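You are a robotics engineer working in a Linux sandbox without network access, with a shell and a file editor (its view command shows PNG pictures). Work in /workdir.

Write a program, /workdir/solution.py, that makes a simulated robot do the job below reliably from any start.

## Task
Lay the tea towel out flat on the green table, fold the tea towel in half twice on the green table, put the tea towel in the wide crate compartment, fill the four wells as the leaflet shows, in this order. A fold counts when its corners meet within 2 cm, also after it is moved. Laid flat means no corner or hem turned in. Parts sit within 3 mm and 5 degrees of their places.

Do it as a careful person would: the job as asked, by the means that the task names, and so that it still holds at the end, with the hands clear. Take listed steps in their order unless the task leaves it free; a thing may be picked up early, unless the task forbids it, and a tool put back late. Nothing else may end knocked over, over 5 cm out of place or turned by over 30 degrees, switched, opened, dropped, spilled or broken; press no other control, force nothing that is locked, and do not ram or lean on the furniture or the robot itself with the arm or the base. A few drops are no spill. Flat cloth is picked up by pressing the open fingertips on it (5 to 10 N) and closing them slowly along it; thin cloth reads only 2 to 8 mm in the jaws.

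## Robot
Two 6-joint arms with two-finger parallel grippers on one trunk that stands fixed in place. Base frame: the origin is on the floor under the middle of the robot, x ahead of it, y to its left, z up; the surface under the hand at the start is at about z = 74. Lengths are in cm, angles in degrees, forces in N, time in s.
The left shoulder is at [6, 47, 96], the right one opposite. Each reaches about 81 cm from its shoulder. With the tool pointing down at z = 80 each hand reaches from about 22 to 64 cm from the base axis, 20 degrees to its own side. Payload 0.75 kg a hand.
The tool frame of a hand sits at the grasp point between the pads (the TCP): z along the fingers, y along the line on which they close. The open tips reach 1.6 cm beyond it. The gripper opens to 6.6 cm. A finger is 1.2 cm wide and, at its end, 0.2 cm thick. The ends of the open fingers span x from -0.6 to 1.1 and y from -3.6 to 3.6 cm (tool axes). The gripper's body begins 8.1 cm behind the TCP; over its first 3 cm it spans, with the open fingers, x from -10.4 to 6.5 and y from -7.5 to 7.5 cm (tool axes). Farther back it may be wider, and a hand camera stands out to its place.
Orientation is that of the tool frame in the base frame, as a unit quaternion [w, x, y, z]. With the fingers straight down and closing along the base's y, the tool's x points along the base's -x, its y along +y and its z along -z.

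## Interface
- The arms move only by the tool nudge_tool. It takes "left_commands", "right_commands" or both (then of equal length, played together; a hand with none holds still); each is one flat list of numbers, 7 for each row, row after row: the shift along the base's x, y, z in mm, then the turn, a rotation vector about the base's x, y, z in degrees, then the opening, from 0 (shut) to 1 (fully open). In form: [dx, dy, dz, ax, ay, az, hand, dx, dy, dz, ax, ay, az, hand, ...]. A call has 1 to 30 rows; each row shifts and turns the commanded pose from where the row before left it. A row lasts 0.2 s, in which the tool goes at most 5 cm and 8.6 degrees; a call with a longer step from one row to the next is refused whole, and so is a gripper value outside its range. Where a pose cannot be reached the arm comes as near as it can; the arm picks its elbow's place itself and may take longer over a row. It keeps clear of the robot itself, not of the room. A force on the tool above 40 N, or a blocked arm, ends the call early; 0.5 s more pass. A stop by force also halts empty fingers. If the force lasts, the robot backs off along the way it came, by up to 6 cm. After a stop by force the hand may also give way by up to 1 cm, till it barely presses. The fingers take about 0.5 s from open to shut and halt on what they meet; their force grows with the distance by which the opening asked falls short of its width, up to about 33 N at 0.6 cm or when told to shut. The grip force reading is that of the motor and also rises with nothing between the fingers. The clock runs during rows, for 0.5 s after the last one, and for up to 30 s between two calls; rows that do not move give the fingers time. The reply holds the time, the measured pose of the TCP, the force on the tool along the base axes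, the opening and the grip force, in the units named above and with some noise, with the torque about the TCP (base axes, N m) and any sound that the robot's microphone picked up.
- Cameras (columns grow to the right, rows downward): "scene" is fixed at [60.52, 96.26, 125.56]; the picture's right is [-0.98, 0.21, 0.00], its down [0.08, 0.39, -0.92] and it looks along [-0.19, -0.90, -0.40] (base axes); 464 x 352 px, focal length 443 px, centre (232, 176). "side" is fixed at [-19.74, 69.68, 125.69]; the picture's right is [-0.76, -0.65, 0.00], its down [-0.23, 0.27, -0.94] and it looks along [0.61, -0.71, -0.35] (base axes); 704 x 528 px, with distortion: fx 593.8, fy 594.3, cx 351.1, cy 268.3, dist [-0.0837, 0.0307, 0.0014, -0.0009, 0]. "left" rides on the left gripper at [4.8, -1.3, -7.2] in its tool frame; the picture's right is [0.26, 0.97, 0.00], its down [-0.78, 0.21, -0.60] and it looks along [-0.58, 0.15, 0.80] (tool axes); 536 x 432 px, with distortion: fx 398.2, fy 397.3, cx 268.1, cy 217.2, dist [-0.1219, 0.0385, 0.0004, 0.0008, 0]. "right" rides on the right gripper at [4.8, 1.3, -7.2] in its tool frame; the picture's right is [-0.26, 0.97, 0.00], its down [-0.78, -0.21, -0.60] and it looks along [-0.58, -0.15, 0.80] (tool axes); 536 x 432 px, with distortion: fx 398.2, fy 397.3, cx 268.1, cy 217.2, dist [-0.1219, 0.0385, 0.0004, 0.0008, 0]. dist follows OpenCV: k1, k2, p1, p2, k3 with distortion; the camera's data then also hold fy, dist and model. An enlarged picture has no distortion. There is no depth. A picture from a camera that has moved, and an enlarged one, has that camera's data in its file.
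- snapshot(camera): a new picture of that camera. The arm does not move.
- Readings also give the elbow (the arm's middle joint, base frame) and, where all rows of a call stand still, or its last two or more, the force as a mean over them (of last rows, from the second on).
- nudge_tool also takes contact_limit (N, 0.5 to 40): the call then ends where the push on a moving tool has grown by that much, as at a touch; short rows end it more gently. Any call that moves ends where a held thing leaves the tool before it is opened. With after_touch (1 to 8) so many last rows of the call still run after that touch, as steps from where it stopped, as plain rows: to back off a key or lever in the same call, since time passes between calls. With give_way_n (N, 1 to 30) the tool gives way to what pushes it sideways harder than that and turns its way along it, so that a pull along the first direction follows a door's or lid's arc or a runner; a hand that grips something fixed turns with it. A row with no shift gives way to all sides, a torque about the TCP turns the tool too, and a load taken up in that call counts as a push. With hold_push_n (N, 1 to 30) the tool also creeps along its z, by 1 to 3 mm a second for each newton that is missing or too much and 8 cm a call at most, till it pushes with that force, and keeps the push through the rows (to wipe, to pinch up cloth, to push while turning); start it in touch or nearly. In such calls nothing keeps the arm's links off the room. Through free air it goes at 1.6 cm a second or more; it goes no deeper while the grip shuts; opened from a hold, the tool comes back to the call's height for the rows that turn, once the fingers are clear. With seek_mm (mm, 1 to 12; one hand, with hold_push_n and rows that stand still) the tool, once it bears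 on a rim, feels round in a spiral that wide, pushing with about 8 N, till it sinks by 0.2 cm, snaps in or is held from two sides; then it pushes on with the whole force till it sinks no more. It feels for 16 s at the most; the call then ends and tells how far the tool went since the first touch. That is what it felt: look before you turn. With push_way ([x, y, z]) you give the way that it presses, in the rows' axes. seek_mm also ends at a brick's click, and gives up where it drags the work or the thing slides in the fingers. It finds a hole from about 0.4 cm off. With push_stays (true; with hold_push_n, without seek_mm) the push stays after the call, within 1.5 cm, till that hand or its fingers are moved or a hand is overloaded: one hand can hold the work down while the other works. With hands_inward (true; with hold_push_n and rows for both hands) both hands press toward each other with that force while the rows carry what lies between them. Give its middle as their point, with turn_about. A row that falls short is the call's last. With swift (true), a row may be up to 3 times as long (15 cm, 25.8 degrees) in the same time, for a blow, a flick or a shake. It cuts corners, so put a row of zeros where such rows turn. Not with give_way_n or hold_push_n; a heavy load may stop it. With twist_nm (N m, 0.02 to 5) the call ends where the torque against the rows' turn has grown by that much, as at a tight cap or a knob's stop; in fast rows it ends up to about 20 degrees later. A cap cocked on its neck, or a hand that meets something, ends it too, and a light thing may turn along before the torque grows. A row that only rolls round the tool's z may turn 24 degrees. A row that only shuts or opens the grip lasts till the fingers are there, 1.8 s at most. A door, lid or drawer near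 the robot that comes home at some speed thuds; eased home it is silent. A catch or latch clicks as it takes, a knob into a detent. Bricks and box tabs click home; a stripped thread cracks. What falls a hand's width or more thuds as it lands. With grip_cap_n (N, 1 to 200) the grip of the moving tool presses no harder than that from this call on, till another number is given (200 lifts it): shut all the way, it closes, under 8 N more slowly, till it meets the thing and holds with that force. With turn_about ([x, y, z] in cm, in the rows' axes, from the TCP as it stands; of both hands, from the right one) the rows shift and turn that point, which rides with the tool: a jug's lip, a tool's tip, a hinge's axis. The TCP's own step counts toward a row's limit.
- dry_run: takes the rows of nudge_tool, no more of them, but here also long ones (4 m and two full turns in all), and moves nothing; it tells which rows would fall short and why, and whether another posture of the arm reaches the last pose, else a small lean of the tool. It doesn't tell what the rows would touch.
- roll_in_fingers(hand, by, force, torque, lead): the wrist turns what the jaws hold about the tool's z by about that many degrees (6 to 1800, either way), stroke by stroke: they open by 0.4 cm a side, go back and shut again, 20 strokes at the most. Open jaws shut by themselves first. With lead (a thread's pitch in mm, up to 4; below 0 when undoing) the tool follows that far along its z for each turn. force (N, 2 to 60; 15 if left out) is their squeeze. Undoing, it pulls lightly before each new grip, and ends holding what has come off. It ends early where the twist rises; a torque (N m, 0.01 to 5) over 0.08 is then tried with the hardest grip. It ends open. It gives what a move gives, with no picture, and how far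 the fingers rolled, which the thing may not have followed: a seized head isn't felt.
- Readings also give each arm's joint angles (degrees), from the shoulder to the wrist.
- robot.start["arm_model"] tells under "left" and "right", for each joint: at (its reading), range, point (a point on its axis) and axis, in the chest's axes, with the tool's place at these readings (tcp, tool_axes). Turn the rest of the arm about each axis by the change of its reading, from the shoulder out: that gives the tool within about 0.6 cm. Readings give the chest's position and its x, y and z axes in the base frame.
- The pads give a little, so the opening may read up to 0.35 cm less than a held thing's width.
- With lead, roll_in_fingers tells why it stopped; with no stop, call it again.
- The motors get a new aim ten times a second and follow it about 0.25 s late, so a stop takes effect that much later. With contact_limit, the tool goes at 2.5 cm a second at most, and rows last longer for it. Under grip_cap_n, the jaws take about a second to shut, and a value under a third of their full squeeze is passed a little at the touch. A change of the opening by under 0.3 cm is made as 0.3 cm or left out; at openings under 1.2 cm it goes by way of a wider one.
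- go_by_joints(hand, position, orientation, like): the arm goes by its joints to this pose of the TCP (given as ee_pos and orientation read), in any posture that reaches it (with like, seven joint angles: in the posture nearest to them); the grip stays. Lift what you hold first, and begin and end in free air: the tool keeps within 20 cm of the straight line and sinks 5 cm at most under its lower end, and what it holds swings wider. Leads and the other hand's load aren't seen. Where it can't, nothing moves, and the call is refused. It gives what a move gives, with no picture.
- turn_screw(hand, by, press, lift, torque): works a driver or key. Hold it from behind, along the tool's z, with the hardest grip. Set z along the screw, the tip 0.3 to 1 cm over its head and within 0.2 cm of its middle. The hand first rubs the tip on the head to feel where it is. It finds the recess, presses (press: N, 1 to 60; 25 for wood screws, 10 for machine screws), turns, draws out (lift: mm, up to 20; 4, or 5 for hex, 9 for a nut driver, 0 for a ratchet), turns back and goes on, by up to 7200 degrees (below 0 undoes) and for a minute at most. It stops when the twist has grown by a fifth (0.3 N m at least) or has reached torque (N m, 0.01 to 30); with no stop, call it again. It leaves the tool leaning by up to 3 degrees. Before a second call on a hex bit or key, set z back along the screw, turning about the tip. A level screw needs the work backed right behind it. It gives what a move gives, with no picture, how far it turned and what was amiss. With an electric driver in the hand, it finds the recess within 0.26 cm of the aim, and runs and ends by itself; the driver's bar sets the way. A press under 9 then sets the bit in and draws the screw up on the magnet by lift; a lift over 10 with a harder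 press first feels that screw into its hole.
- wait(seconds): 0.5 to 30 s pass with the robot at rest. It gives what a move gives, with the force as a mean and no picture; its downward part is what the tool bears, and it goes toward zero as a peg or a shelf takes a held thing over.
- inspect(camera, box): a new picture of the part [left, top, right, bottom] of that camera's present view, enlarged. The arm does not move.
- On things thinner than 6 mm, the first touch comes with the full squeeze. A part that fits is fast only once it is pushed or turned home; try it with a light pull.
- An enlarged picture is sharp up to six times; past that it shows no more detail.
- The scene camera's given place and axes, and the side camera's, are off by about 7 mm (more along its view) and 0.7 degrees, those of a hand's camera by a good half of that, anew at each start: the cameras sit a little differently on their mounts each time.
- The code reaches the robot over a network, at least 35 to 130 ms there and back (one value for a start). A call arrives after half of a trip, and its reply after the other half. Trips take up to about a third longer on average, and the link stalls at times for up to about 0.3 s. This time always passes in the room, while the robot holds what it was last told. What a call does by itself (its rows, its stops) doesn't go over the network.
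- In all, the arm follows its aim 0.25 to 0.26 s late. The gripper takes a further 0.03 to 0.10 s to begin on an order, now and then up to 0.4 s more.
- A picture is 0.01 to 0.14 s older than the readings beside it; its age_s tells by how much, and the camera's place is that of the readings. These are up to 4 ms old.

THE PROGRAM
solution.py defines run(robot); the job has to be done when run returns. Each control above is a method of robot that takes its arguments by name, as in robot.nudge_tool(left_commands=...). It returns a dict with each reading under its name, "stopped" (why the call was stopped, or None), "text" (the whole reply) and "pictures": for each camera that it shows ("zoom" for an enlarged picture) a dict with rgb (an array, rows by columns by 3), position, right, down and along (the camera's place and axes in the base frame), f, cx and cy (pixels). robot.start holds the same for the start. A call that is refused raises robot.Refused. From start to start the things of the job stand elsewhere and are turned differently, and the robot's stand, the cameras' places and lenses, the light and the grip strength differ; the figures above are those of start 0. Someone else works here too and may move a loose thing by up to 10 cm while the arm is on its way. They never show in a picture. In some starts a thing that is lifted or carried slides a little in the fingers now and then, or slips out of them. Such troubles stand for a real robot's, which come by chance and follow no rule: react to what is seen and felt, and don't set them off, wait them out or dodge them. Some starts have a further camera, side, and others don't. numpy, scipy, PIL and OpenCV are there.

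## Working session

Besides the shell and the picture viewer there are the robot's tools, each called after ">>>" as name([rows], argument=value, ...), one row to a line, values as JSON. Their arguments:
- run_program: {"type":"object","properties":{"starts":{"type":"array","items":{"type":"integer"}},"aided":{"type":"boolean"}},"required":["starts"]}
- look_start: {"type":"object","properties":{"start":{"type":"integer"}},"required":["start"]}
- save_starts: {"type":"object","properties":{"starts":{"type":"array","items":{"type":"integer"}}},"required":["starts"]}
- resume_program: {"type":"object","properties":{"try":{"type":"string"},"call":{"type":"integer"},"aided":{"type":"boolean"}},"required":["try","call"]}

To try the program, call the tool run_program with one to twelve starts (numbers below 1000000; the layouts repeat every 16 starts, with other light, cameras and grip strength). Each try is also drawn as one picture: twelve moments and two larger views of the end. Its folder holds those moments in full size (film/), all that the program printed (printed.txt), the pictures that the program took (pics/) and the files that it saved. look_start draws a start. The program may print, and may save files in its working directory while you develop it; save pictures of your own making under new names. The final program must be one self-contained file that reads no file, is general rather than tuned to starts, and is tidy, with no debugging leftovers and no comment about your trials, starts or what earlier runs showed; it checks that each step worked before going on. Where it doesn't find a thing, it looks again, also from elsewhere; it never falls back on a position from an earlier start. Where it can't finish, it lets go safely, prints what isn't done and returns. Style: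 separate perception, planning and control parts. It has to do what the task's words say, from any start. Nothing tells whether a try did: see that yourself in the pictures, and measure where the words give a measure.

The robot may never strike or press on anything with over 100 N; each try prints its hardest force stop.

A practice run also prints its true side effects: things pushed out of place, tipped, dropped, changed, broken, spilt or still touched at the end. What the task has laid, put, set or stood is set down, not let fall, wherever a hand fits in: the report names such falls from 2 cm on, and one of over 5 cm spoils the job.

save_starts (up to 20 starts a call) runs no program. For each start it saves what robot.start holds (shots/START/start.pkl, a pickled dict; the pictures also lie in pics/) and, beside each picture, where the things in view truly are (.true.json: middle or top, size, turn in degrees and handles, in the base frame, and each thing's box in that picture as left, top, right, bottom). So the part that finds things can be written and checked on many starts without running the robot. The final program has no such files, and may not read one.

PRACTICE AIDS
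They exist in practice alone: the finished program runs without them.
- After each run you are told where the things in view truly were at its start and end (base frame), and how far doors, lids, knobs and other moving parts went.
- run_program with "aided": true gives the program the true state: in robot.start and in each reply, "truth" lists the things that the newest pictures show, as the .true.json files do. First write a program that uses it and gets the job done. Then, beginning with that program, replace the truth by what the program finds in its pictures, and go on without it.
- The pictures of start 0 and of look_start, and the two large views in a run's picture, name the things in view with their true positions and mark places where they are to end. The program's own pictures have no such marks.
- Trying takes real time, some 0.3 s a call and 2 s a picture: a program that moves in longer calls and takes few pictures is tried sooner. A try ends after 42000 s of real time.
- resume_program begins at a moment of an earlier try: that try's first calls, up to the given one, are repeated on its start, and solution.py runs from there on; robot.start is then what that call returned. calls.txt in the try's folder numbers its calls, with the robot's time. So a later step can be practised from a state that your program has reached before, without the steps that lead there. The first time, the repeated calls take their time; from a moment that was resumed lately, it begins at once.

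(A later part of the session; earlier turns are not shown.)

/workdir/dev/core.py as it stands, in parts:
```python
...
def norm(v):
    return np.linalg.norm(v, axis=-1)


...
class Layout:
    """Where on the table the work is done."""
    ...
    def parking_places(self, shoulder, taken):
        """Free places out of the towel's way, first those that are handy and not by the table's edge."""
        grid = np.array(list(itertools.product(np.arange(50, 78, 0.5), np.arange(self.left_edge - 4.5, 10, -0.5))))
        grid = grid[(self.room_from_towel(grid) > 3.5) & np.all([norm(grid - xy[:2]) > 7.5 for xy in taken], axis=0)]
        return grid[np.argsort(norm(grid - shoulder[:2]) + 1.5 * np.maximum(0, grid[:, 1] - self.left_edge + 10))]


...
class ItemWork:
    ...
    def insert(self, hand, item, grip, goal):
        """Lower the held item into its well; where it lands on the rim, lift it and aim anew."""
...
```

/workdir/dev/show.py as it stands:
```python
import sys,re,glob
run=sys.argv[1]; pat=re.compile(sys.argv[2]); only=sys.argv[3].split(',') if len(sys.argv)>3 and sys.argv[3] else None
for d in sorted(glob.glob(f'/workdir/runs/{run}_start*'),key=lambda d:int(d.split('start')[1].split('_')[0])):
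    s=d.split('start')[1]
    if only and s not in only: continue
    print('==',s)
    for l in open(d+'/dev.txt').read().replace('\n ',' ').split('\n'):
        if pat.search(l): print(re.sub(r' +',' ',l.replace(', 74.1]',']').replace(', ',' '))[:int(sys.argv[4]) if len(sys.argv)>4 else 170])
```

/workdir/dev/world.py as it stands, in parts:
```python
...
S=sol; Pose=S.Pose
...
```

```bash
cd /workdir/dev; sed -n 1,200p world.py | cut -c1-200 | tail -n 110
```

```text
            assert q is not None,(h,s.aim[h])
            if ((q<a.low-.5)|(q>a.high+.5)).any(): print('  limit',s.stage,h,q)
            F=a.sag(q)-a.rest_error(q,1); q=np.clip(s.q(h),q+a.sag(q)-F,q+a.sag(q)+F); r[h+'_joint angles']=list(np.insert(q,2,0))
            P=a.forward(q); w=row[6]*6.6; r[h+'_opening']=max(.7 if s.stage=='pack' else .2,w)
            if h in s.held:
                it,rel,wd=s.held[h]; s.items[it]=S.moved_by(P,rel); r[h+'_opening']=max(w,wd-.15)
                slip=s.slip and 75.5<s.items[it].p[2]-it.size[2]/2 and s.rng.random()<s.slip and s.calls-s.gripped<3
                if w>wd or slip:
                    p=s.items[it]; inwell=S.norm((S.seated_in(it,s.crate)[0].p-p.p)[:2])<.3 and not slip; z=74+it.size[2]/2+1.35*inwell
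                    up=p.R[2,2]; del s.held[h]
                    if abs(up)>.9: s.items[it]=Pose(S.at_height(p.p,z),S.rot(2,S.heading(p.R[:,0])))
                    else: s.items[it]=it.resting(p.p[:2],S.heading(p.R[:,2])+90,S.rot(0,90))
                    if not slip and (abs(p.p[2]-s.items[it].p[2])>.5 or .1<abs(up)<.99 or up<-.9 and it.round): print('  released',it.name,'from %.1f up %.2f'%(p.p[2]-s.items[it].p[2],up))
                    if slip:
                        r[h+'_opening']=.01; r['stopped']='left the tool'; s.gripped=-9
                        if s.rng.random()<.8: s.items[it]=it.resting(p.p[:2]+s.rng.normal(0,2,2),s.rng.uniform(0,360),S.rot(0,90))
            elif h=='right' and s.stage=='pack':
                if w>1: s.drag=None
                elif s.drag is None and S.norm(S.web_grip(s.crate).p-P.p)<.6: s.drag=S.relative(s.crate,P)
                if s.drag is not None:
                    old=s.crate; c=S.moved_by(P,s.drag); s.crate=S.CRATE.resting(c.p,S.heading(c.R[:,0])); r[h+'_opening']=4.1
                    s.near('crate-leaf',S.gap_to_blocks((s.crate.p+S.CRATE.points@s.crate.R.T,0.),[S.block_of(S.LEAFLET,s.leaf),S.STAND]))
                    for it,p in s.items.items(): s.near('crate-item',S.item_gap(it,p,[S.block_of(S.CRATE,s.crate)]))
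                    if S.norm(s.cloth[0]-old.p[:2])<9: s.cloth[0]=s.cloth[0]+(s.crate.p-old.p)[:2]
            elif w<.1 and 'grip_cap_n' in kw:
                for it,p in s.items.items():
                    loc=(p.p+it.points@p.R.T-P.p)@P.R
                    if loc[:,0].min()<.25<loc[:,0].max() and abs(loc[:,1]).max()<3.6 and loc[:,2].min()<1.4<loc[:,2].max()+1:
                        s.held[h]=(it,Pose(P.R.T@(p.p-P.p),P.R.T@p.R),np.ptp(loc[:,1])); r[h+'_opening']=np.ptp(loc[:,1])-.15; s.gripped=s.calls
          B={h:S.arm_balls(s.g.arms[h],s.q(h),r[h+'_opening']) for h in S.HANDS}; near=s.near
          near('hands',S.gap_between(*B.values()))
          for h in R:
            near('stand',S.gap_to_blocks(B[h],[S.STAND])); near('leaf',S.gap_to_blocks(B[h],[S.block_of(S.LEAFLET,s.leaf)]))
            near('body-table',(B[h][0][8:,2]-B[h][1][8:]).min()-74 if S.tip_of(s.tool(h))[1]<s.c[1]+57 else 9)
            near('body-crate',S.gap_to_blocks((B[h][0][8:],B[h][1][8:]),[S.block_of(S.CRATE,s.crate)]))
            for it,p in s.items.items():
                if it.name not in s.stage and s.stage!='clear': near(it.name,S.gap_to_blocks(B[h],[S.block_of(it,p)]))
        s.t+=n*.2+.6; r['t']=s.t; return r
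    def snapshot(s,camera):
        s.pics+=1; v=s.mounts[camera]; v.q=s.q(camera); v.cached=(None,None); cam=v.camera; d=v.dirs@cam.R.T.astype(np.float32)
        k=np.where(d[:,2]<-.01,(74.05-cam.p[2])/np.minimum(d[:,2],-.01),1e4); xy=cam.p[:2]+d[:,:2]*k[:,None]
        im=np.where((abs(xy-s.c)<[34,59]).all(1)[:,None],COL['table'],COL['floor']).astype(np.uint8)
        if s.cloth:
            ij=np.clip(np.round(((xy-s.cloth[0])@S.rot(2,s.cloth[1])[:2,:2]+30)/.1),0,599).astype(int); m=s.cloth[2][ij[:,0],ij[:,1]]
            cl=lambda im:(im.__setitem__(m==1,COL['cloth']),im.__setitem__(m==2,COL['red']))
            cl(im)
        im=im.reshape(432,536,3)
        def paint(pts,col):
            if ((pts-cam.p)@cam.R[:,2]).min()>1: cv2.fillConvexPoly(im,cv2.convexHull(np.round(v.project(pts)*16).astype(np.int32)),col,shift=4)
        dense=lambda P:np.vstack([a+(b-a)*t for a in P for b in P for t in (.25,.5)]+[P])
        paint(dense(s.leaf.p+S.LEAFLET.points@s.leaf.R.T),COL['cloth']); paint(dense(s.crate.p+S.CRATE.points@s.crate.R.T),COL['wood'])
        for it in S.ITEMS: paint(s.crate.p+S.well_rim(it)[:,:3]@s.crate.R.T,(120,98,63))
        if s.cloth and s.stage in('pack','wells') and S.norm(s.cloth[0]-s.crate.p[:2])<9: cl(im.reshape(-1,3))
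        for it,p in sorted(s.items.items(),key=lambda x:-S.norm(x[1].p-cam.p)):
            for part in it.parts:
                P=p.p+part@p.R.T
                if 74.3<p.p[2]-it.size[2]/2<77 and S.norm((p.p-s.crate.p)[:2])<16: P[:,2]=np.maximum(P[:,2],77.6)
                paint(P,COL[it.colour])
        im=np.clip(im+s.rng.normal(0,1.5,im.shape),0,255).astype(np.uint8); s.ims.append(im)
        return dict(pictures={camera:dict(s.start['pictures'][camera],rgb=im,position=cam.p,right=cam.R[:,0],down=cam.R[:,1],along=cam.R[:,2])})
W=None
def hook(cls,name,before=None,after=None):
    f=getattr(cls,name)
    def g(self,*a,**k):
        t=W.t
        if before: before(self,*a)
        r=f(self,*a,**k)
        if after: after(self,r,*a)
        return r
    setattr(cls,name,g)
S.calibrate_by_features=lambda arms,m:1.; S.Matches=lambda v:None
def stage(n): return lambda self,*a:(setattr(W,'stage',n if isinstance(n,str) else n(*a)),W.times.append((W.stage,round(W.t))))
def lie(xy,a,L,Wd): W.cloth=[np.array(xy)+W.rng.normal(0,.5,2),a+W.rng.normal(0,2),rect(L,Wd)]
def skid(self,r,hand,poses,*a):
    p,q=S.tip_of(poses[0])[:2],S.tip_of(poses[-1])[:2]; d=S.wrap(S.heading(poses[-1].R[:,1])-S.heading(poses[0].R[:,1]))
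    if a[0]==1.5:
        it=min(W.items,key=lambda k:S.norm(W.items[k].p[:2]-p)); W.items[it]=Pose(W.items[it].p+S.at_height(q-p,0.),W.items[it].R); print('  dragged',it.name); return
    W.cloth[0]=q+S.rot(2,d)[:2,:2]@(W.cloth[0]-p); W.cloth[1]+=d
hook(S.Rig,'skid',after=skid)
T_=S.TowelWork
hook(S.ItemWork,'clear_table',stage('clear')); hook(T_,'flatten',stage('flatten')); hook(T_,'fold_lengthwise',stage('fold1')); hook(S.Towel,'fold_mismatch',after=lambda self,r,*a:r>.6 and print('  mis
hook(T_,'trail',after=lambda self,r,*a:lie(self.scene.layout.hanging+[0,13],0,26,29))
def let_go(self,r,pinches,*a):
    L=W.lay; tips=[S.tip_of(W.tool(h))[:2] for h in pinches]
    lie(np.mean(tips,0)-[7.5,0],0,45.2,15.7)
hook(T_,'lay_in_crate',after=lambda *a:setattr(W,'cloth',[S.in_crate(W.crate,S.COMPARTMENT),90,rect(22.6,15.9)]))
hook(T_,'lay_out',after=lambda self,r,*a:lie([42+W.lay.shift,W.lay.towel_y],0,45.2,31.2)); hook(S.Rig,'let_go',after=let_go); hook(S.Scene,'survey',after=lambda self,r,*a:setattr(W,'lay',self.layout))
def overhang(self,r,length,*more):
    if W.stage=='pack': return
    W.end=r.end+r.way*(np.clip(8-r.end[1],0,15)+2); W.cloth=[W.end+r.way*15,S.heading(r.way)-90,rect(30,15.9)]; W.way=r.way
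hook(T_,'take_overhang',after=overhang)
hook(S.Scene,'see_packet',before=lambda self,spot:lie(W.end+W.way*11.3,S.heading(W.way)-90,22.6,15.9) if W.stage=='fold2' else None)
def fail(self,*a): Exception.__init__(self,*a); 'lost or caught' in a[0] or print('  Failure t=%.0f'%W.t,*a,[f.name for f in traceback.extract_stack()[-7:-1] if f.name!='g'])
S.Failure.__init__=fail
if 'towel' in sys.argv:
    S.ItemWork.fill_well=lambda *a:None
    hook(T_,'take_long_hem',before=lambda self,hem,P:print('  pinch',[(h[0],k.spot.round(),round(k.yaw),k.pitch,round(k.goal)) for h,k in P.items()]))
    hook(T_,'pull_nearer',before=lambda self,t,p:print('  pull',p))
if 'trace' in sys.argv:
    hook(S.ItemWork,'transfer',before=lambda self,hand,it,grip,goal,*a:print('  t%.0f'%W.t,hand[0],it.name[:5],self.scene.places[it].p.round(),'up %.0f'%self.scene.places[it].R[2,2],'axis %.0f'%S.head
if __name__=='__main__':
    np.set_printoptions(precision=2)
    for n in map(int,[a for a in sys.argv[1:] if a.isdigit()]):
        W=World(n); W.times=[]; W.slip=.15*('slip' in sys.argv); t0=time.process_time(); print('== start',n)
        try: S.run(W)
        except Exception: print(traceback.format_exc()[-900:])
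        print('  t %.0f cpu %.0f calls %d pics %d'%(W.t,time.process_time()-t0,W.calls,W.pics),[t for _,t in W.times],{k:round(float(v),1) for k,v in W.least.items() if v<.8})
        print('  crate',(W.crate.p[:2]-W.c+[12.95,30]).round(1),'wells',[round(float(S.norm(p.p-S.seated_in(it,W.crate)[0].p)),2) for it,p in W.items.items()])
        for k,v in W.where.items(): print('  near',k,v)
        sheet(W.ims[20:68],8,'w.png',.4)
```

```bash
cd /workdir/dev; export OMP_NUM_THREADS=1 OPENBLAS_NUM_THREADS=1; python3 world.py 14 trace 2>&1 | cut -c1-200 | head -20 & cat > /tmp/pk.py <<'EOF'
import sys; sys.path.insert(0,'/workdir/dev')
import core as S, numpy as np
class C: p=np.array([42,-30,75.])
for le in (56,58,60):
    L=S.Layout(22,le,C); taken=[]
    for k in range(4):
        taken.append(L.parking_places(np.array([6,47,96.]),taken)[0])
    print(le,L.towel_y,taken)
EOF
python3 /tmp/pk.py; wait
```

```text
56 15.9 [array([54., 46.]), array([61.5, 45.5]), array([69., 46.]), array([71. , 38.5])]
58 15.9 [array([54., 47.]), array([61., 44.]), array([60.5, 51.5]), array([67.5, 48. ])]
60 15.9 [array([54., 47.]), array([61., 50.]), array([54.5, 54.5]), array([66., 44.])]
== start 14
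  t26 l candl [41. 28. 77.] up 1 axis 0 -> [54. 25. 77.] up 1 yaw 0 w 5.5
  t41 l match [49.  9. 77.] up 1 axis 0 -> [62. 25. 77.] up 1 yaw 75 w 3.6
  t58 l oil b [29. 15. 78.] up 1 axis 0 -> [70. 25. 78.] up 1 yaw 60 w 3.2
  t79 l wax m [38.  6. 78.] up 1 axis 0 -> [71. 18. 78.] up 1 yaw 165 w 1.8
  limit pack left [ 54.16  46.68  26.49 -10.47 127.43 -27.05]
  limit pack left [ 54.19  46.8   26.16 -10.54 127.75 -27.57]
  t427 l candl [54. 25. 77.] up 1 axis 0 -> [32.  0. 77.] up 1 yaw -30 w 5.5
  t448 r candl [32.  0. 77.] up 1 axis 0 -> [ 51. -64.  78.] up 1 yaw -105 w 5.5
  Failure t=478 there is no way to move the wax melt bar ['<module>', 'run', 'fill_well', 'shift']
Stopped: there is no way to move the wax melt bar. Not done: put the wax melt bar in its well, put the matchbox in its well, put the oil bottle in its well.
  t 481 cpu 17 calls 216 pics 59 [26, 96, 181, 204, 254, 427, 478] {}
  crate [-0.3  0.1] wells [0.09, 86.48, 93.09, 97.4]
```

```bash
cd /workdir; cp src_041/f_plan.py src/f_plan.py; dev/build.sh; diff <(cat src_041/[a-y]_*.py) solution.py; cd dev; export OMP_NUM_THREADS=1 OPENBLAS_NUM_THREADS=1; (python3 world.py 14 | cut -c1-200) & (python3 world.py 3 | cut -c1-200); wait
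```

```text
276c276
<         green = (hue[..., 0] < -0.11) & (hue[..., 1] < -0.08) & (rgb[..., 1] > 70) & (rgb[..., 1] < 250)
---
>         green = (hue.sum(2) < -0.26) & (hue.max(2) < -0.02) & (rgb[..., 1] > 70) & (rgb[..., 1] < 250)
805a806,807
>         if not self.seen.any():
>             raise Failure("the towel's outline is not in sight")
2396c2398
<         except (Failure, robot.Refused) as trouble:
---
>         except Exception as trouble:
2399c2401
<     with contextlib.suppress(Failure, robot.Refused):
---
>     with contextlib.suppress(Exception):
== start 14
  limit pack left [ 54.16  46.68  26.49 -10.47 127.43 -27.05]
  limit pack left [ 54.19  46.8   26.16 -10.54 127.75 -27.57]
  t 650 cpu 22 calls 295 pics 74 [26, 94, 178, 202, 251, 425, 477, 537, 594] {('well wax melt bar', 'oil bottle'): 0.5}
  crate [-0.4  0.1] wells [0.14, 0.2, 0.22, 0.06]
== start 3
  t 610 cpu 23 calls 289 pics 72 [26, 95, 161, 185, 235, 404, 457, 509, 555] {}
  crate [-0.4 -0.1] wells [0.13, 0.17, 0.14, 0.03]
```

>>> run_program(starts=[238,239,240,241,242,243,244,245,246,247,248,249])

```text
start 238: the program ran to its end; ended at 1434 s after 770 calls; force stops 0; side effects: none; picture: runs/043_start238/film.png
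truly, at the start (base frame, cm): tea towel middle [46.5, -15.2, 76.1], its own corners [[42.3, -4.9, 74.1], [49.4, -10.0, 74.1], [59.2, -13.1, 76.9], [40.0, -28.5, 74.2]], 25% lying open; green table top [54.9, -24.0, 74.0], turned 90.0 degrees; wide crate compartment top [42.0, -50.5, 74.5], turned -90.0 degrees; candle tin middle [41.5, 27.8, 76.8], turned 133.0 degrees; wax melt bar middle [37.9, 5.7, 77.7], turned -30.0 degrees; blue matchbox middle [49.1, 9.1, 76.8], turned -135.0 degrees; small oil bottle middle [28.9, 15.4, 77.8], turned -178.0 degrees
truly, at the end (base frame, cm): tea towel middle [41.2, -51.9, 74.8], its own corners [[30.6, -58.7, 75.5], [31.1, -59.2, 75.1], [29.9, -59.4, 75.4], [30.1, -59.4, 74.8]], 26% lying open; green table top [54.9, -24.0, 74.0], turned 90.0 degrees; wide crate compartment top [41.1, -50.3, 74.5], turned -89.0 degrees; candle tin middle [50.8, -64.2, 78.2], turned 35.0 degrees; wax melt bar middle [43.9, -64.4, 79.1], turned 90.0 degrees; blue matchbox middle [37.7, -64.5, 78.2], turned -89.0 degrees; small oil bottle middle [31.5, -64.4, 79.2], turned 117.0 degrees; gift crate middle [41.2, -53.8, 75.8], turned -89.0 degrees; leaflet middle [67.6, -57.9, 87.3], turned -89.0 degrees

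start 239: the program ran to its end; ended at 987 s after 533 calls; force stops 0; side effects: none; picture: runs/043_start239/film.png
truly, at the start (base frame, cm): tea towel middle [45.0, -0.8, 76.0], its own corners [[33.0, 2.9, 74.1], [43.7, 3.4, 74.1], [57.9, 8.7, 76.3], [47.9, -17.4, 74.1]], 29% lying open; green table top [55.0, -14.0, 74.0], turned 90.0 degrees; wide crate compartment top [42.0, -40.5, 74.5], turned -90.0 degrees; candle tin middle [54.7, 38.6, 76.8], turned -136.0 degrees; wax melt bar middle [32.0, 26.9, 77.7], turned 94.0 degrees; blue matchbox middle [32.5, 8.1, 76.8], turned -162.0 degrees; small oil bottle middle [49.9, 15.7, 77.8], turned -163.0 degrees; gift crate middle [42.0, -44.0, 75.8], turned -90.0 degrees
truly, at the end (base frame, cm): tea towel middle [40.8, -41.2, 74.9], its own corners [[30.3, -46.9, 75.1], [30.9, -48.1, 75.9], [28.9, -48.4, 74.8], [29.2, -47.8, 74.6]], 27% lying open; green table top [55.0, -14.0, 74.0], turned 90.0 degrees; wide crate compartment top [40.9, -39.6, 74.5], turned -90.0 degrees; candle tin middle [50.5, -53.8, 78.2], turned 77.0 degrees; wax melt bar middle [43.5, -53.8, 79.1], turned -90.0 degrees; blue matchbox middle [37.4, -53.7, 78.2], turned -90.0 degrees; small oil bottle middle [31.1, -53.7, 79.2], turned 99.0 degrees; gift crate middle [40.9, -43.1, 75.8], turned -90.0 degrees

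start 240: the program ran to its end; ended at 751 s after 406 calls; force stops 0; side effects: none; picture: runs/043_start240/film.png
truly, at the start (base frame, cm): tea towel middle [50.5, -1.8, 75.9], its own corners [[42.8, 6.0, 74.1], [51.4, 5.0, 74.1], [61.1, 6.0, 74.1], [52.5, -19.1, 74.2]], 28% lying open; green table top [54.9, -14.0, 74.0], turned 90.0 degrees; wide crate compartment top [42.0, -40.5, 74.5], turned -90.0 degrees; candle tin middle [71.5, 28.7, 76.8], turned -127.0 degrees; wax melt bar middle [50.0, 11.7, 77.7], turned -149.0 degrees; blue matchbox middle [51.9, 35.8, 76.8], turned 110.0 degrees; small oil bottle middle [39.9, 23.8, 77.8], turned 53.0 degrees; gift crate middle [42.0, -44.0, 75.8], turned -90.0 degrees
truly, at the end (base frame, cm): tea towel middle [41.6, -41.3, 74.9], its own corners [[30.4, -47.4, 75.1], [30.6, -48.6, 75.3], [30.7, -48.9, 75.2], [30.4, -48.0, 74.6]], 26% lying open; green table top [54.9, -14.0, 74.0], turned 90.0 degrees; wide crate compartment top [41.4, -39.9, 74.5], turned -89.0 degrees; candle tin middle [51.1, -54.0, 78.2], turned 111.0 degrees; wax melt bar middle [44.1, -54.1, 79.1], turned -90.0 degrees; blue matchbox middle [37.9, -54.1, 78.2], turned -89.0 degrees; small oil bottle middle [31.8, -54.1, 79.2], turned -53.0 degrees; gift crate middle [41.4, -43.4, 75.8], turned -89.0 degrees

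start 241: the program ran to its end; ended at 897 s after 521 calls; force stops 0; side effects: none; picture: runs/043_start241/film.png
truly, at the start (base frame, cm): tea towel middle [45.1, -7.6, 75.8], its own corners [[36.3, -1.5, 74.1], [44.1, -1.4, 74.1], [51.6, 3.2, 74.1], [53.2, -23.7, 74.2]], 29% lying open; green table top [54.9, -19.0, 74.0], turned 90.0 degrees; wide crate compartment top [42.0, -45.5, 74.5], turned -90.0 degrees; candle tin middle [57.5, 0.9, 76.8], turned 67.0 degrees; wax melt bar middle [54.2, 16.1, 77.7], turned 75.0 degrees; blue matchbox middle [39.7, 16.6, 76.8], turned -89.0 degrees; small oil bottle middle [34.4, 24.8, 77.8], turned -76.0 degrees; leaflet middle [70.7, -44.4, 87.3], turned -80.0 degrees; gift crate middle [42.0, -49.0, 75.8], turned -90.0 degrees
truly, at the end (base frame, cm): tea towel middle [38.4, -46.0, 74.9], its own corners [[27.8, -52.5, 76.4], [27.8, -53.3, 76.3], [27.8, -53.0, 75.9], [27.8, -52.6, 74.8]], 25% lying open; green table top [54.9, -19.0, 74.0], turned 90.0 degrees; wide crate compartment top [41.1, -44.9, 74.5], turned -90.0 degrees; candle tin middle [50.7, -59.0, 78.2], turned -120.0 degrees; wax melt bar middle [44.2, 16.1, 76.5], turned -142.0 degrees; blue matchbox middle [60.5, 32.6, 76.8], turned 0.0 degrees; small oil bottle middle [53.9, 36.5, 77.8], turned -54.0 degrees; gift crate middle [41.1, -48.4, 75.8], turned -90.0 degrees; leaflet middle [71.3, -44.9, 87.3], turned -81.0 degrees
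Stopped: the wax melt bar does not go into its well. Not done: put the wax melt bar in its well, put the matchbox in its well, put the oil bottle in its well.

start 242: the program ran to its end; ended at 756 s after 413 calls; force stops 0; side effects: none; picture: runs/043_start242/film.png
truly, at the start (base frame, cm): tea towel middle [40.2, 4.6, 76.0], its own corners [[38.1, 15.3, 74.1], [43.4, 9.9, 74.1], [56.4, 0.1, 76.7], [33.0, -10.7, 74.3]], 27% lying open; green table top [54.9, -4.0, 74.0], turned 90.0 degrees; wide crate compartment top [42.0, -30.5, 74.5], turned -90.0 degrees; candle tin middle [48.5, 20.3, 76.8], turned 151.0 degrees; wax melt bar middle [69.0, 23.9, 77.7], turned 103.0 degrees; blue matchbox middle [47.5, 49.8, 76.8], turned 152.0 degrees; small oil bottle middle [30.1, 22.2, 77.8], turned -166.0 degrees; gift crate middle [42.0, -34.0, 75.8], turned -90.0 degrees
truly, at the end (base frame, cm): tea towel middle [42.3, -31.7, 74.9], its own corners [[31.2, -38.1, 75.3], [31.7, -38.5, 74.9], [31.0, -38.4, 74.8], [31.1, -38.0, 74.6]], 26% lying open; green table top [54.9, -4.0, 74.0], turned 90.0 degrees; wide crate compartment top [41.9, -30.3, 74.5], turned -90.0 degrees; candle tin middle [51.7, -44.2, 78.2], turned -17.0 degrees; wax melt bar middle [44.5, -44.3, 79.1], turned -90.0 degrees; blue matchbox middle [38.6, -44.4, 78.2], turned 91.0 degrees; small oil bottle middle [32.3, -44.4, 79.2], turned 104.0 degrees; gift crate middle [41.9, -33.8, 75.8], turned -90.0 degrees; leaflet middle [72.6, -39.8, 87.3], turned -85.0 degrees

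start 243: the program ran to its end; ended at 744 s after 420 calls; force stops 0; side effects: none; picture: runs/043_start243/film.png
truly, at the start (base frame, cm): tea towel middle [43.0, 4.9, 75.8], its own corners [[34.0, 12.1, 74.1], [42.1, 11.3, 74.1], [55.5, 14.3, 74.1], [46.7, -12.0, 74.1]], 29% lying open; green table top [54.9, -4.0, 74.0], turned 90.0 degrees; wide crate compartment top [42.0, -30.5, 74.5], turned -90.0 degrees; candle tin middle [43.8, 35.1, 76.8], turned 0.0 degrees; wax melt bar middle [58.6, 25.2, 77.7], turned -157.0 degrees; blue matchbox middle [29.1, 26.2, 76.8], turned 148.0 degrees; small oil bottle middle [48.1, 42.6, 77.8], turned -111.0 degrees
truly, at the end (base frame, cm): tea towel middle [41.8, -31.0, 74.9], its own corners [[30.6, -37.5, 75.1], [31.2, -37.9, 75.1], [30.4, -38.0, 75.1], [30.7, -37.7, 74.6]], 26% lying open; green table top [54.9, -4.0, 74.0], turned 90.0 degrees; wide crate compartment top [41.3, -30.1, 74.5], turned -90.0 degrees; candle tin middle [50.7, -44.3, 78.2], turned -124.0 degrees; wax melt bar middle [43.7, -44.3, 79.1], turned 90.0 degrees; blue matchbox middle [37.6, -44.2, 78.2], turned 90.0 degrees; small oil bottle middle [31.4, -44.2, 79.2], turned 99.0 degrees; gift crate middle [41.2, -33.6, 75.8], turned -90.0 degrees

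start 244: the program ran to its end; ended at 822 s after 452 calls; force stops 0; side effects: none; picture: runs/043_start244/film.png
truly, at the start (base frame, cm): tea towel middle [43.8, -0.7, 75.9], its own corners [[40.7, 9.6, 74.1], [47.0, 5.1, 74.1], [60.6, -2.7, 74.1], [37.7, -12.9, 74.1]], 26% lying open; green table top [54.9, -14.0, 74.0], turned 90.0 degrees; wide crate compartment top [42.0, -40.5, 74.5], turned -90.0 degrees; candle tin middle [64.4, 16.4, 76.8], turned -4.0 degrees; wax melt bar middle [56.0, 16.7, 77.7], turned 164.0 degrees; blue matchbox middle [50.9, 38.7, 76.8], turned 65.0 degrees; small oil bottle middle [30.1, 7.4, 77.8], turned 166.0 degrees; gift crate middle [42.0, -44.0, 75.8], turned -90.0 degrees; leaflet middle [71.5, -48.3, 87.3], turned -78.0 degrees
truly, at the end (base frame, cm): tea towel middle [42.1, -42.2, 75.2], its own corners [[31.8, -47.6, 75.9], [30.7, -47.8, 75.2], [30.4, -48.0, 74.8], [30.1, -47.7, 74.6]], 25% lying open; green table top [54.9, -14.0, 74.0], turned 90.0 degrees; wide crate compartment top [41.3, -39.9, 74.5], turned -90.0 degrees; candle tin middle [50.8, -54.1, 78.2], turned -72.0 degrees; wax melt bar middle [44.0, -54.0, 79.1], turned -90.0 degrees; blue matchbox middle [37.9, -54.1, 78.2], turned -90.0 degrees; small oil bottle middle [31.5, -54.1, 79.2], turned 65.0 degrees; gift crate middle [41.3, -43.4, 75.8], turned -90.0 degrees; leaflet middle [71.5, -48.3, 87.3], turned -78.0 degrees

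start 245: the program ran to its end; ended at 752 s after 432 calls; force stops 0; side effects: none; picture: runs/043_start245/film.png
truly, at the start (base frame, cm): tea towel middle [46.6, 11.8, 75.9], its own corners [[38.0, 18.8, 74.1], [46.6, 19.0, 74.1], [59.8, 20.1, 76.7], [50.5, -5.8, 74.1]], 28% lying open; green table top [54.9, -4.0, 74.0], turned 90.0 degrees; wide crate compartment top [42.0, -30.5, 74.5], turned -90.0 degrees; candle tin middle [59.0, 48.4, 76.8], turned -82.0 degrees; wax melt bar middle [28.0, 35.3, 77.7], turned -161.0 degrees; blue matchbox middle [40.6, 21.9, 76.8], turned -156.0 degrees; small oil bottle middle [34.4, 40.6, 77.8], turned -174.0 degrees
truly, at the end (base frame, cm): tea towel middle [39.1, -31.7, 74.9], its own corners [[28.3, -37.8, 76.1], [28.4, -38.2, 75.9], [28.3, -38.8, 75.8], [28.3, -39.2, 74.6]], 27% lying open; green table top [54.9, -4.0, 74.0], turned 90.0 degrees; wide crate compartment top [41.5, -30.2, 74.5], turned -89.0 degrees; candle tin middle [51.3, -44.1, 78.2], turned 117.0 degrees; wax melt bar middle [44.4, -44.2, 79.1], turned 91.0 degrees; blue matchbox middle [38.1, -44.4, 78.2], turned 91.0 degrees; small oil bottle middle [31.9, -44.4, 79.2], turned 79.0 degrees; gift crate middle [41.6, -33.7, 75.8], turned -89.0 degrees; leaflet middle [73.3, -38.4, 87.3], turned -97.0 degrees

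start 246: the program ran to its end; ended at 993 s after 531 calls; force stops 0; side effects: none; picture: runs/043_start246/film.png
truly, at the start (base frame, cm): tea towel middle [41.2, -7.4, 76.1], its own corners [[38.7, 3.1, 74.1], [44.6, -3.3, 74.1], [57.5, -8.8, 74.1], [32.8, -22.5, 74.1]], 29% lying open; green table top [55.0, -14.0, 74.0], turned 90.0 degrees; wide crate compartment top [42.0, -40.5, 74.5], turned -90.0 degrees; candle tin middle [32.9, 11.3, 76.8], turned 174.0 degrees; wax melt bar middle [48.1, 15.2, 77.7], turned 45.0 degrees; blue matchbox middle [60.3, 23.0, 76.8], turned -25.0 degrees; small oil bottle middle [54.2, 32.2, 77.8], turned -123.0 degrees; gift crate middle [42.0, -44.0, 75.8], turned -90.0 degrees
truly, at the end (base frame, cm): tea towel middle [41.1, -41.0, 74.9], its own corners [[30.2, -47.7, 75.4], [30.3, -48.4, 75.1], [30.1, -48.8, 74.6], [30.4, -48.1, 74.6]], 27% lying open; green table top [55.0, -14.0, 74.0], turned 90.0 degrees; wide crate compartment top [41.1, -39.8, 74.5], turned -89.0 degrees; candle tin middle [50.8, -53.8, 78.2], turned 100.0 degrees; wax melt bar middle [43.9, -53.9, 79.1], turned 91.0 degrees; blue matchbox middle [37.8, -53.9, 78.2], turned 91.0 degrees; small oil bottle middle [31.5, -54.1, 79.2], turned 117.0 degrees; gift crate middle [41.1, -43.3, 75.8], turned -89.0 degrees; leaflet middle [72.0, -43.4, 87.3], turned -94.0 degrees

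start 247: the program ran to its end; ended at 1234 s after 705 calls; force stops 0; side effects: none; picture: runs/043_start247/film.png
truly, at the start (base frame, cm): tea towel middle [49.7, 1.8, 76.2], its own corners [[46.1, 12.2, 74.1], [52.5, 6.7, 74.1], [59.0, 3.2, 75.4], [42.0, -9.7, 74.1]], 24% lying open; green table top [54.9, -14.0, 74.0], turned 90.0 degrees; wide crate compartment top [42.0, -40.5, 74.5], turned -90.0 degrees; candle tin middle [39.1, 13.1, 76.8], turned 41.0 degrees; wax melt bar middle [36.2, 33.6, 77.7], turned 130.0 degrees; blue matchbox middle [31.3, 22.7, 76.8], turned -164.0 degrees; small oil bottle middle [69.1, 20.7, 77.8], turned -74.0 degrees; gift crate middle [42.0, -44.0, 75.8], turned -90.0 degrees
truly, at the end (base frame, cm): tea towel middle [42.4, -41.1, 74.9], its own corners [[31.2, -47.4, 75.0], [31.3, -48.3, 74.9], [31.4, -48.5, 74.8], [31.8, -48.0, 74.6]], 26% lying open; green table top [54.9, -14.0, 74.0], turned 90.0 degrees; wide crate compartment top [41.8, -40.0, 74.5], turned -90.0 degrees; candle tin middle [51.4, -54.1, 78.2], turned -54.0 degrees; wax melt bar middle [44.5, -54.2, 79.1], turned -90.0 degrees; blue matchbox middle [38.4, -54.1, 78.2], turned -89.0 degrees; small oil bottle middle [32.2, -54.1, 79.2], turned -170.0 degrees; gift crate middle [41.9, -43.5, 75.8], turned -90.0 degrees

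start 248: the program ran to its end; ended at 1146 s after 656 calls; force stops 0; side effects: none; picture: runs/043_start248/film.png
truly, at the start (base frame, cm): tea towel middle [48.6, -6.6, 75.7], its own corners [[40.3, 0.0, 74.1], [48.1, -0.4, 74.1], [61.2, 1.7, 76.7], [50.5, -23.9, 74.2]], 28% lying open; green table top [59.9, -19.0, 74.0], turned 90.0 degrees; wide crate compartment top [47.0, -45.5, 74.5], turned -90.0 degrees; candle tin middle [47.1, 8.4, 76.8], turned -145.0 degrees; wax melt bar middle [55.5, 18.0, 77.7], turned -61.0 degrees; blue matchbox middle [30.5, 5.1, 76.8], turned 28.0 degrees; small oil bottle middle [57.6, 25.7, 77.8], turned -166.0 degrees; gift crate middle [47.0, -49.0, 75.8], turned -90.0 degrees; leaflet middle [78.4, -52.2, 87.3], turned -88.0 degrees
truly, at the end (base frame, cm): tea towel middle [46.6, -46.3, 74.9], its own corners [[35.5, -53.0, 75.2], [36.0, -53.5, 75.0], [35.4, -53.4, 74.9], [35.5, -53.4, 74.6]], 26% lying open; green table top [59.9, -19.0, 74.0], turned 90.0 degrees; wide crate compartment top [46.3, -44.8, 74.5], turned -90.0 degrees; candle tin middle [55.8, -59.0, 78.2], turned 124.0 degrees; wax melt bar middle [48.9, -59.0, 79.1], turned 90.0 degrees; blue matchbox middle [42.9, -58.9, 78.2], turned -90.0 degrees; small oil bottle middle [36.5, -58.9, 79.2], turned 78.0 degrees; gift crate middle [46.3, -48.3, 75.8], turned -90.0 degrees

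start 249: the program ran to its end; ended at 811 s after 448 calls; force stops 0; side effects: none; picture: runs/043_start249/film.png
truly, at the start (base frame, cm): tea towel middle [44.6, -1.0, 75.9], its own corners [[40.7, 9.2, 74.1], [46.7, 5.4, 74.1], [59.8, 1.9, 74.1], [38.5, -13.9, 74.1]], 25% lying open; green table top [55.0, -14.0, 74.0], turned 90.0 degrees; wide crate compartment top [42.0, -40.5, 74.5], turned -90.0 degrees; candle tin middle [51.6, 21.7, 76.8], turned -177.0 degrees; wax melt bar middle [44.8, 36.1, 77.7], turned 108.0 degrees; blue matchbox middle [31.3, 6.9, 76.8], turned 66.0 degrees; small oil bottle middle [27.1, 30.3, 77.8], turned 178.0 degrees; gift crate middle [42.0, -44.0, 75.8], turned -90.0 degrees; leaflet middle [71.6, -34.4, 87.3], turned -88.0 degrees
truly, at the end (base frame, cm): tea towel middle [41.5, -41.5, 74.9], its own corners [[30.2, -47.8, 75.0], [30.6, -48.4, 74.9], [30.6, -48.5, 74.8], [30.7, -48.2, 74.6]], 26% lying open; green table top [55.0, -14.0, 74.0], turned 90.0 degrees; wide crate compartment top [41.0, -40.2, 74.5], turned -89.0 degrees; candle tin middle [50.7, -54.2, 78.2], turned 33.0 degrees; wax melt bar middle [43.7, -54.2, 79.1], turned -89.0 degrees; blue matchbox middle [37.6, -54.3, 78.2], turned -88.0 degrees; small oil bottle middle [31.3, -54.3, 79.2], turned 89.0 degrees; gift crate middle [41.0, -43.7, 75.8], turned -89.0 degrees; leaflet middle [71.6, -34.4, 87.3], turned -88.0 degrees
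```

```bash
cd /workdir; python3 - <<'EOF'
import numpy as np, itertools
C={238:[[30.6,-58.7,75.5],[31.1,-59.2,75.1],[29.9,-59.4,75.4],[30.1,-59.4,74.8]],
239:[[30.3,-46.9,75.1],[30.9,-48.1,75.9],[28.9,-48.4,74.8],[29.2,-47.8,74.6]],
240:[[30.4,-47.4,75.1],[30.6,-48.6,75.3],[30.7,-48.9,75.2],[30.4,-48.0,74.6]],
241:[[27.8,-52.5,76.4],[27.8,-53.3,76.3],[27.8,-53.0,75.9],[27.8,-52.6,74.8]],
242:[[31.2,-38.1,75.3],[31.7,-38.5,74.9],[31.0,-38.4,74.8],[31.1,-38.0,74.6]],
243:[[30.6,-37.5,75.1],[31.2,-37.9,75.1],[30.4,-38.0,75.1],[30.7,-37.7,74.6]],
244:[[31.8,-47.6,75.9],[30.7,-47.8,75.2],[30.4,-48.0,74.8],[30.1,-47.7,74.6]],
245:[[28.3,-37.8,76.1],[28.4,-38.2,75.9],[28.3,-38.8,75.8],[28.3,-39.2,74.6]],
246:[[30.2,-47.7,75.4],[30.3,-48.4,75.1],[30.1,-48.8,74.6],[30.4,-48.1,74.6]],
247:[[31.2,-47.4,75.0],[31.3,-48.3,74.9],[31.4,-48.5,74.8],[31.8,-48.0,74.6]],
248:[[35.5,-53.0,75.2],[36.0,-53.5,75.0],[35.4,-53.4,74.9],[35.5,-53.4,74.6]],
249:[[30.2,-47.8,75.0],[30.6,-48.4,74.9],[30.6,-48.5,74.8],[30.7,-48.2,74.6]]}
for s,c in C.items():
    c=np.array(c); print(s,{f'{i}{j}':round(float(np.linalg.norm(c[i]-c[j])),2) for i,j in itertools.combinations(range(4),2)})
EOF
ls -la --time-style=full-iso runs/043_start2*/film.png | cut -c30-; ls runs/043_start241; tail -n 5 runs/043_start241/calls.txt | cut -c1-200
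```

```text
238 {'01': 0.81, '02': 0.99, '03': 1.11, '12': 1.25, '13': 1.06, '23': 0.63}
239 {'01': 1.56, '02': 2.07, '03': 1.51, '12': 2.3, '13': 2.16, '23': 0.7}
240 {'01': 1.23, '02': 1.53, '03': 0.78, '12': 0.33, '13': 0.94, '23': 1.12}
241 {'01': 0.81, '02': 0.71, '03': 1.6, '12': 0.5, '13': 1.66, '23': 1.17}
242 {'01': 0.75, '02': 0.62, '03': 0.71, '12': 0.71, '13': 0.84, '23': 0.46}
243 {'01': 0.72, '02': 0.54, '03': 0.55, '12': 0.81, '13': 0.73, '23': 0.66}
244 {'01': 1.32, '02': 1.82, '03': 2.14, '12': 0.54, '13': 0.85, '23': 0.47}
245 {'01': 0.46, '02': 1.04, '03': 2.05, '12': 0.62, '13': 1.64, '23': 1.26}
246 {'01': 0.77, '02': 1.36, '03': 0.92, '12': 0.67, '13': 0.59, '23': 0.76}
247 {'01': 0.91, '02': 1.14, '03': 0.94, '12': 0.24, '13': 0.66, '23': 0.67}
248 {'01': 0.73, '02': 0.51, '03': 0.72, '12': 0.62, '13': 0.65, '23': 0.32}
249 {'01': 0.73, '02': 0.83, '03': 0.75, '12': 0.14, '13': 0.37, '23': 0.37}
275 1970-01-01 00:00:00.000000000 +0000 runs/043_start238/film.png
033 1970-01-01 00:00:00.000000000 +0000 runs/043_start239/film.png
240 1970-01-01 00:00:00.000000000 +0000 runs/043_start240/film.png
736 1970-01-01 00:00:00.000000000 +0000 runs/043_start241/film.png
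857 1970-01-01 00:00:00.000000000 +0000 runs/043_start242/film.png
568 1970-01-01 00:00:00.000000000 +0000 runs/043_start243/film.png
139 1970-01-01 00:00:00.000000000 +0000 runs/043_start244/film.png
179 1970-01-01 00:00:00.000000000 +0000 runs/043_start245/film.png
360 1970-01-01 00:00:00.000000000 +0000 runs/043_start246/film.png
306 1970-01-01 00:00:00.000000000 +0000 runs/043_start247/film.png
889 1970-01-01 00:00:00.000000000 +0000 runs/043_start248/film.png
923 1970-01-01 00:00:00.000000000 +0000 runs/043_start249/film.png
calls.txt
film
film.png
pics
printed.txt
solution.py
517 890.1 s nudge_tool
518 891.7 s nudge_tool
519 893.5 s nudge_tool
520 894.7 s nudge_tool
521 897.3 s nudge_tool
```

View /workdir/runs/043_start241/film.png

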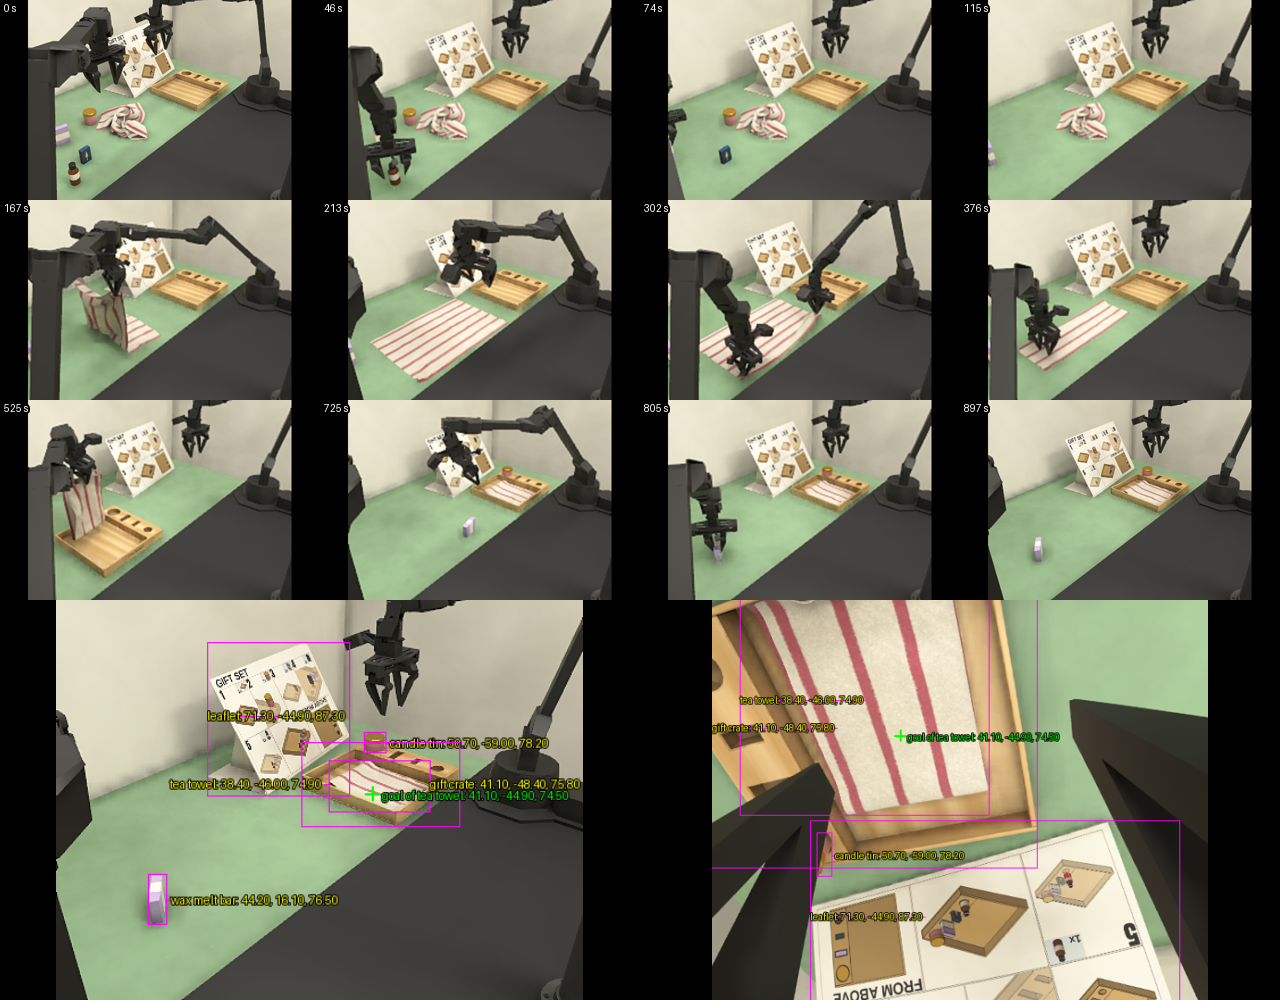

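```bash
cd /workdir; ls -ld --time-style=full-iso runs/043_start238 runs/043_start238/pics runs/043_start242 | cut -c20-; cat dev/rs.py | cut -c1-220; cat /tmp/show.py; cat dev/mx.py dev/lm.py | cut -c1-220; for s in 239 241 244 245; do ls runs/043_start$s/pics | grep png | tail -n 1; done
```

```text
agent  4096 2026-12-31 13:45:29.057706386 +0000 runs/043_start238
agent 16384 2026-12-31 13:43:19.429132731 +0000 runs/043_start238/pics
agent  4096 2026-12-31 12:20:49.877934487 +0000 runs/043_start242
"""replay all spread looks of an unlogged run"""
from rp import *
run=sys.argv[1]
for s in map(int,sys.argv[2:]):
    R=Replay(run,s); info=[]
    for n in R.ns[20:]:
        f=glob.glob(R.dir+f'{n:03d}_*.json')[0]; p=json.load(open(f)); info.append((n,f[:-5].split('_')[-1][0],p['position'][2]))
    groups=[]
    for n,h,z in info:
        if z>96:
            if groups and n-groups[-1][-1]<4: groups[-1].append(n)
            else: groups.append([n])
        else: groups.append([-9]) if groups and groups[-1][-1]>0 else None
    print('==',s,'edges',R.scene.layout.near_edge,R.scene.layout.left_edge)
    for g in groups:
        if g[0]<0: continue
        try:
            t=R.towel(*g)
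            if t.area>200: print(g,'A%.0f'%t.area,end=' '); tell(t)
        except Exception as e: pass
import sys,re
for l in sys.stdin:
    if l.startswith('=='): print(l.strip()[:30]); continue
    m=re.match(r'\[(.*?)\] A(\d+) quad (\[\[.*\]\]) L (\[.*?\]) W (\[.*?\]) gaps (\[.*?\]) rag (\S+)',l)
    if m:
        if float(m[7])<3: print(m[1].replace(', ',' '),'A'+m[2],'L',m[4],'W',m[5],'g',m[6],'r',m[7])
        else: print(m[1].split(',')[0],'A'+m[2],'g',m[6] if float(m[2])>1250 else '')
"""montage across runs: mx.py cols run:start:n ..."""
import sys,glob
from PIL import Image, ImageDraw
c=int(sys.argv[1]); L=[a.split(':') for a in sys.argv[2:]]; W=1600//c;H=W*432//536
im=Image.new('RGB',(W*c,H*((len(L)+c-1)//c)))
for k,(r,s,n) in enumerate(L):
    f=glob.glob(f'/workdir/runs/{r}_start{s}/pics/{int(n):03d}_*.png')[0]
    p=Image.open(f).convert('RGB').resize((W,H)); ImageDraw.Draw(p).text((4,4),s+' '+f.split('/')[-1],fill=(255,255,0)); im.paste(p,(k%c*W,k//c*H))
im.save('/workdir/view/a.png')
from rp import *
import os
def get(run,s):
    f=f'/tmp/rp_{run}_{s}.pkl'
    if os.path.exists(f): return pickle.load(open(f,'rb'))
    R=Replay(run,s); 
    try: pickle.dump(R,open(f,'wb'))
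    except Exception as e: print('nopickle',e); os.remove(f)
    return R
if __name__=='__main__':
  for a in sys.argv[1:]:
    run,s,over,mid,pack=a.split(':'); R=get(run,int(s))
    t=R.towel(*map(int,over.split(','))); l=R.towel(int(mid)); p=R.towel(int(pack))
    print(s,'edge',round(R.scene.layout.left_edge,1),'over right end',t.quad.corners[:2].round(1).tolist(),'mid',l.outermost(-135).p.round(1),l.outermost(-45).p.round(1),'packet',p.quad.corners.round(1).tolist(),flush=Tr
586_right.png
562_left.png
502_right.png
479_right.png
```

>>> save_starts(starts=[238,239,241,244,245,247,248])

```text
shots/238: start.pkl, pics/000_scene.true.json, pics/000_right.true.json, pics/000_left.true.json, pics/000_side.true.json
shots/239: start.pkl, pics/000_scene.true.json, pics/000_right.true.json, pics/000_left.true.json, pics/000_side.true.json
shots/241: start.pkl, pics/000_scene.true.json, pics/000_right.true.json, pics/000_left.true.json, pics/000_side.true.json
shots/244: start.pkl, pics/000_scene.true.json, pics/000_right.true.json, pics/000_left.true.json, pics/000_side.true.json
shots/245: start.pkl, pics/000_scene.true.json, pics/000_right.true.json, pics/000_left.true.json, pics/000_side.true.json
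shots/247: start.pkl, pics/000_scene.true.json, pics/000_right.true.json, pics/000_left.true.json, pics/000_side.true.json
shots/248: start.pkl, pics/000_scene.true.json, pics/000_right.true.json, pics/000_left.true.json, pics/000_side.true.json
```

```bash
cd /workdir/dev; for s in 239 241 244 245; do echo $s $(ls ../runs/043_start$s/pics | grep png | sed 's/_\(.\).*/\1/' | tail -n +21 | tr '\n' ' '); done; python3 mx.py 5 $(ls ../runs/043_start241/pics | grep png | tail -n 20 | sed 's/_.*//; s/^/043:241:/')
```

```text
239 030l 031r 034l 035r 038l 054l 069l 086l 087r 090l 091r 105r 107r 120r 140l 141r 143l 144r 147l 149l 150r 168l 169r 172l 173r 175l 177l 178r 197l 198r 200l 201r 203l 205l 206r 217l 218r 221l 228l 229r 232l 244r 252l 254l 265l 267l 277l 279l 287l 289l 291r 303r 321l 323l 325r 339r 342l 355r 357r 367r 374r 383r 385l 397r 399r 410r 420r 423l 436r 438r 449r 456r 463r 474r 476l 478r 480r 490r 496r 503r 515r 517l 519r 522r 532r 541r 543l 557r 559r 561r 563l 565r 567r 577r 586r
241 030l 031r 033l 034r 037l 053l 069l 083l 099l 100r 109l 110r 112l 113r 127r 129r 146l 147r 149l 150r 153r 155r 157l 158r 178l 179r 181l 182r 184r 186l 187r 202l 218l 219r 221l 222r 224r 226r 229l 230r 243l 244r 246r 256l 257r 259l 270r 278l 280l 289l 297l 300l 302r 317r 335l 337l 339r 354r 356l 367l 369l 371l 385r 387r 396r 407r 409l 422r 424r 436r 438r 440l 451r 453r 455l 467r 469l 472l 485l 498l 510l 523l 537l 549l 562l
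244 030l 031r 033l 034r 038l 054l 070l 086l 101l 102r 105l 106r 121r 123r 138r 156l 157r 159l 160r 162l 165l 167l 168r 188l 189r 191l 192r 194l 197l 199l 200r 212l 213r 215l 225l 226r 229l 240r 247l 250l 259l 261l 263l 272l 274l 276r 291r 310l 312l 314r 327r 329l 342r 344r 353r 360r 370r 372l 384r 386r 394r 405r 407l 419r 421r 429r 436r 439l 452r 454r 464r 476r 478l 480r 483r 492r 502r
245 030l 031r 033l 034r 037l 053l 064l 066l 068l 084l 099l 100r 109l 110r 112l 113r 127r 129r 148l 149r 151l 152r 155l 156r 175l 176r 179l 180r 182l 183r 195l 196r 198l 208l 209r 212l 220l 221r 224l 236r 243l 246l 257l 259l 261l 271l 273l 281l 283l 286r 299r 317l 319l 321r 333r 335l 349r 351r 361r 371r 373l 385r 387r 396r 407r 409l 421r 424r 433r 443r 445l 459r 461r 470r 479r
```

View /workdir/view/a.png

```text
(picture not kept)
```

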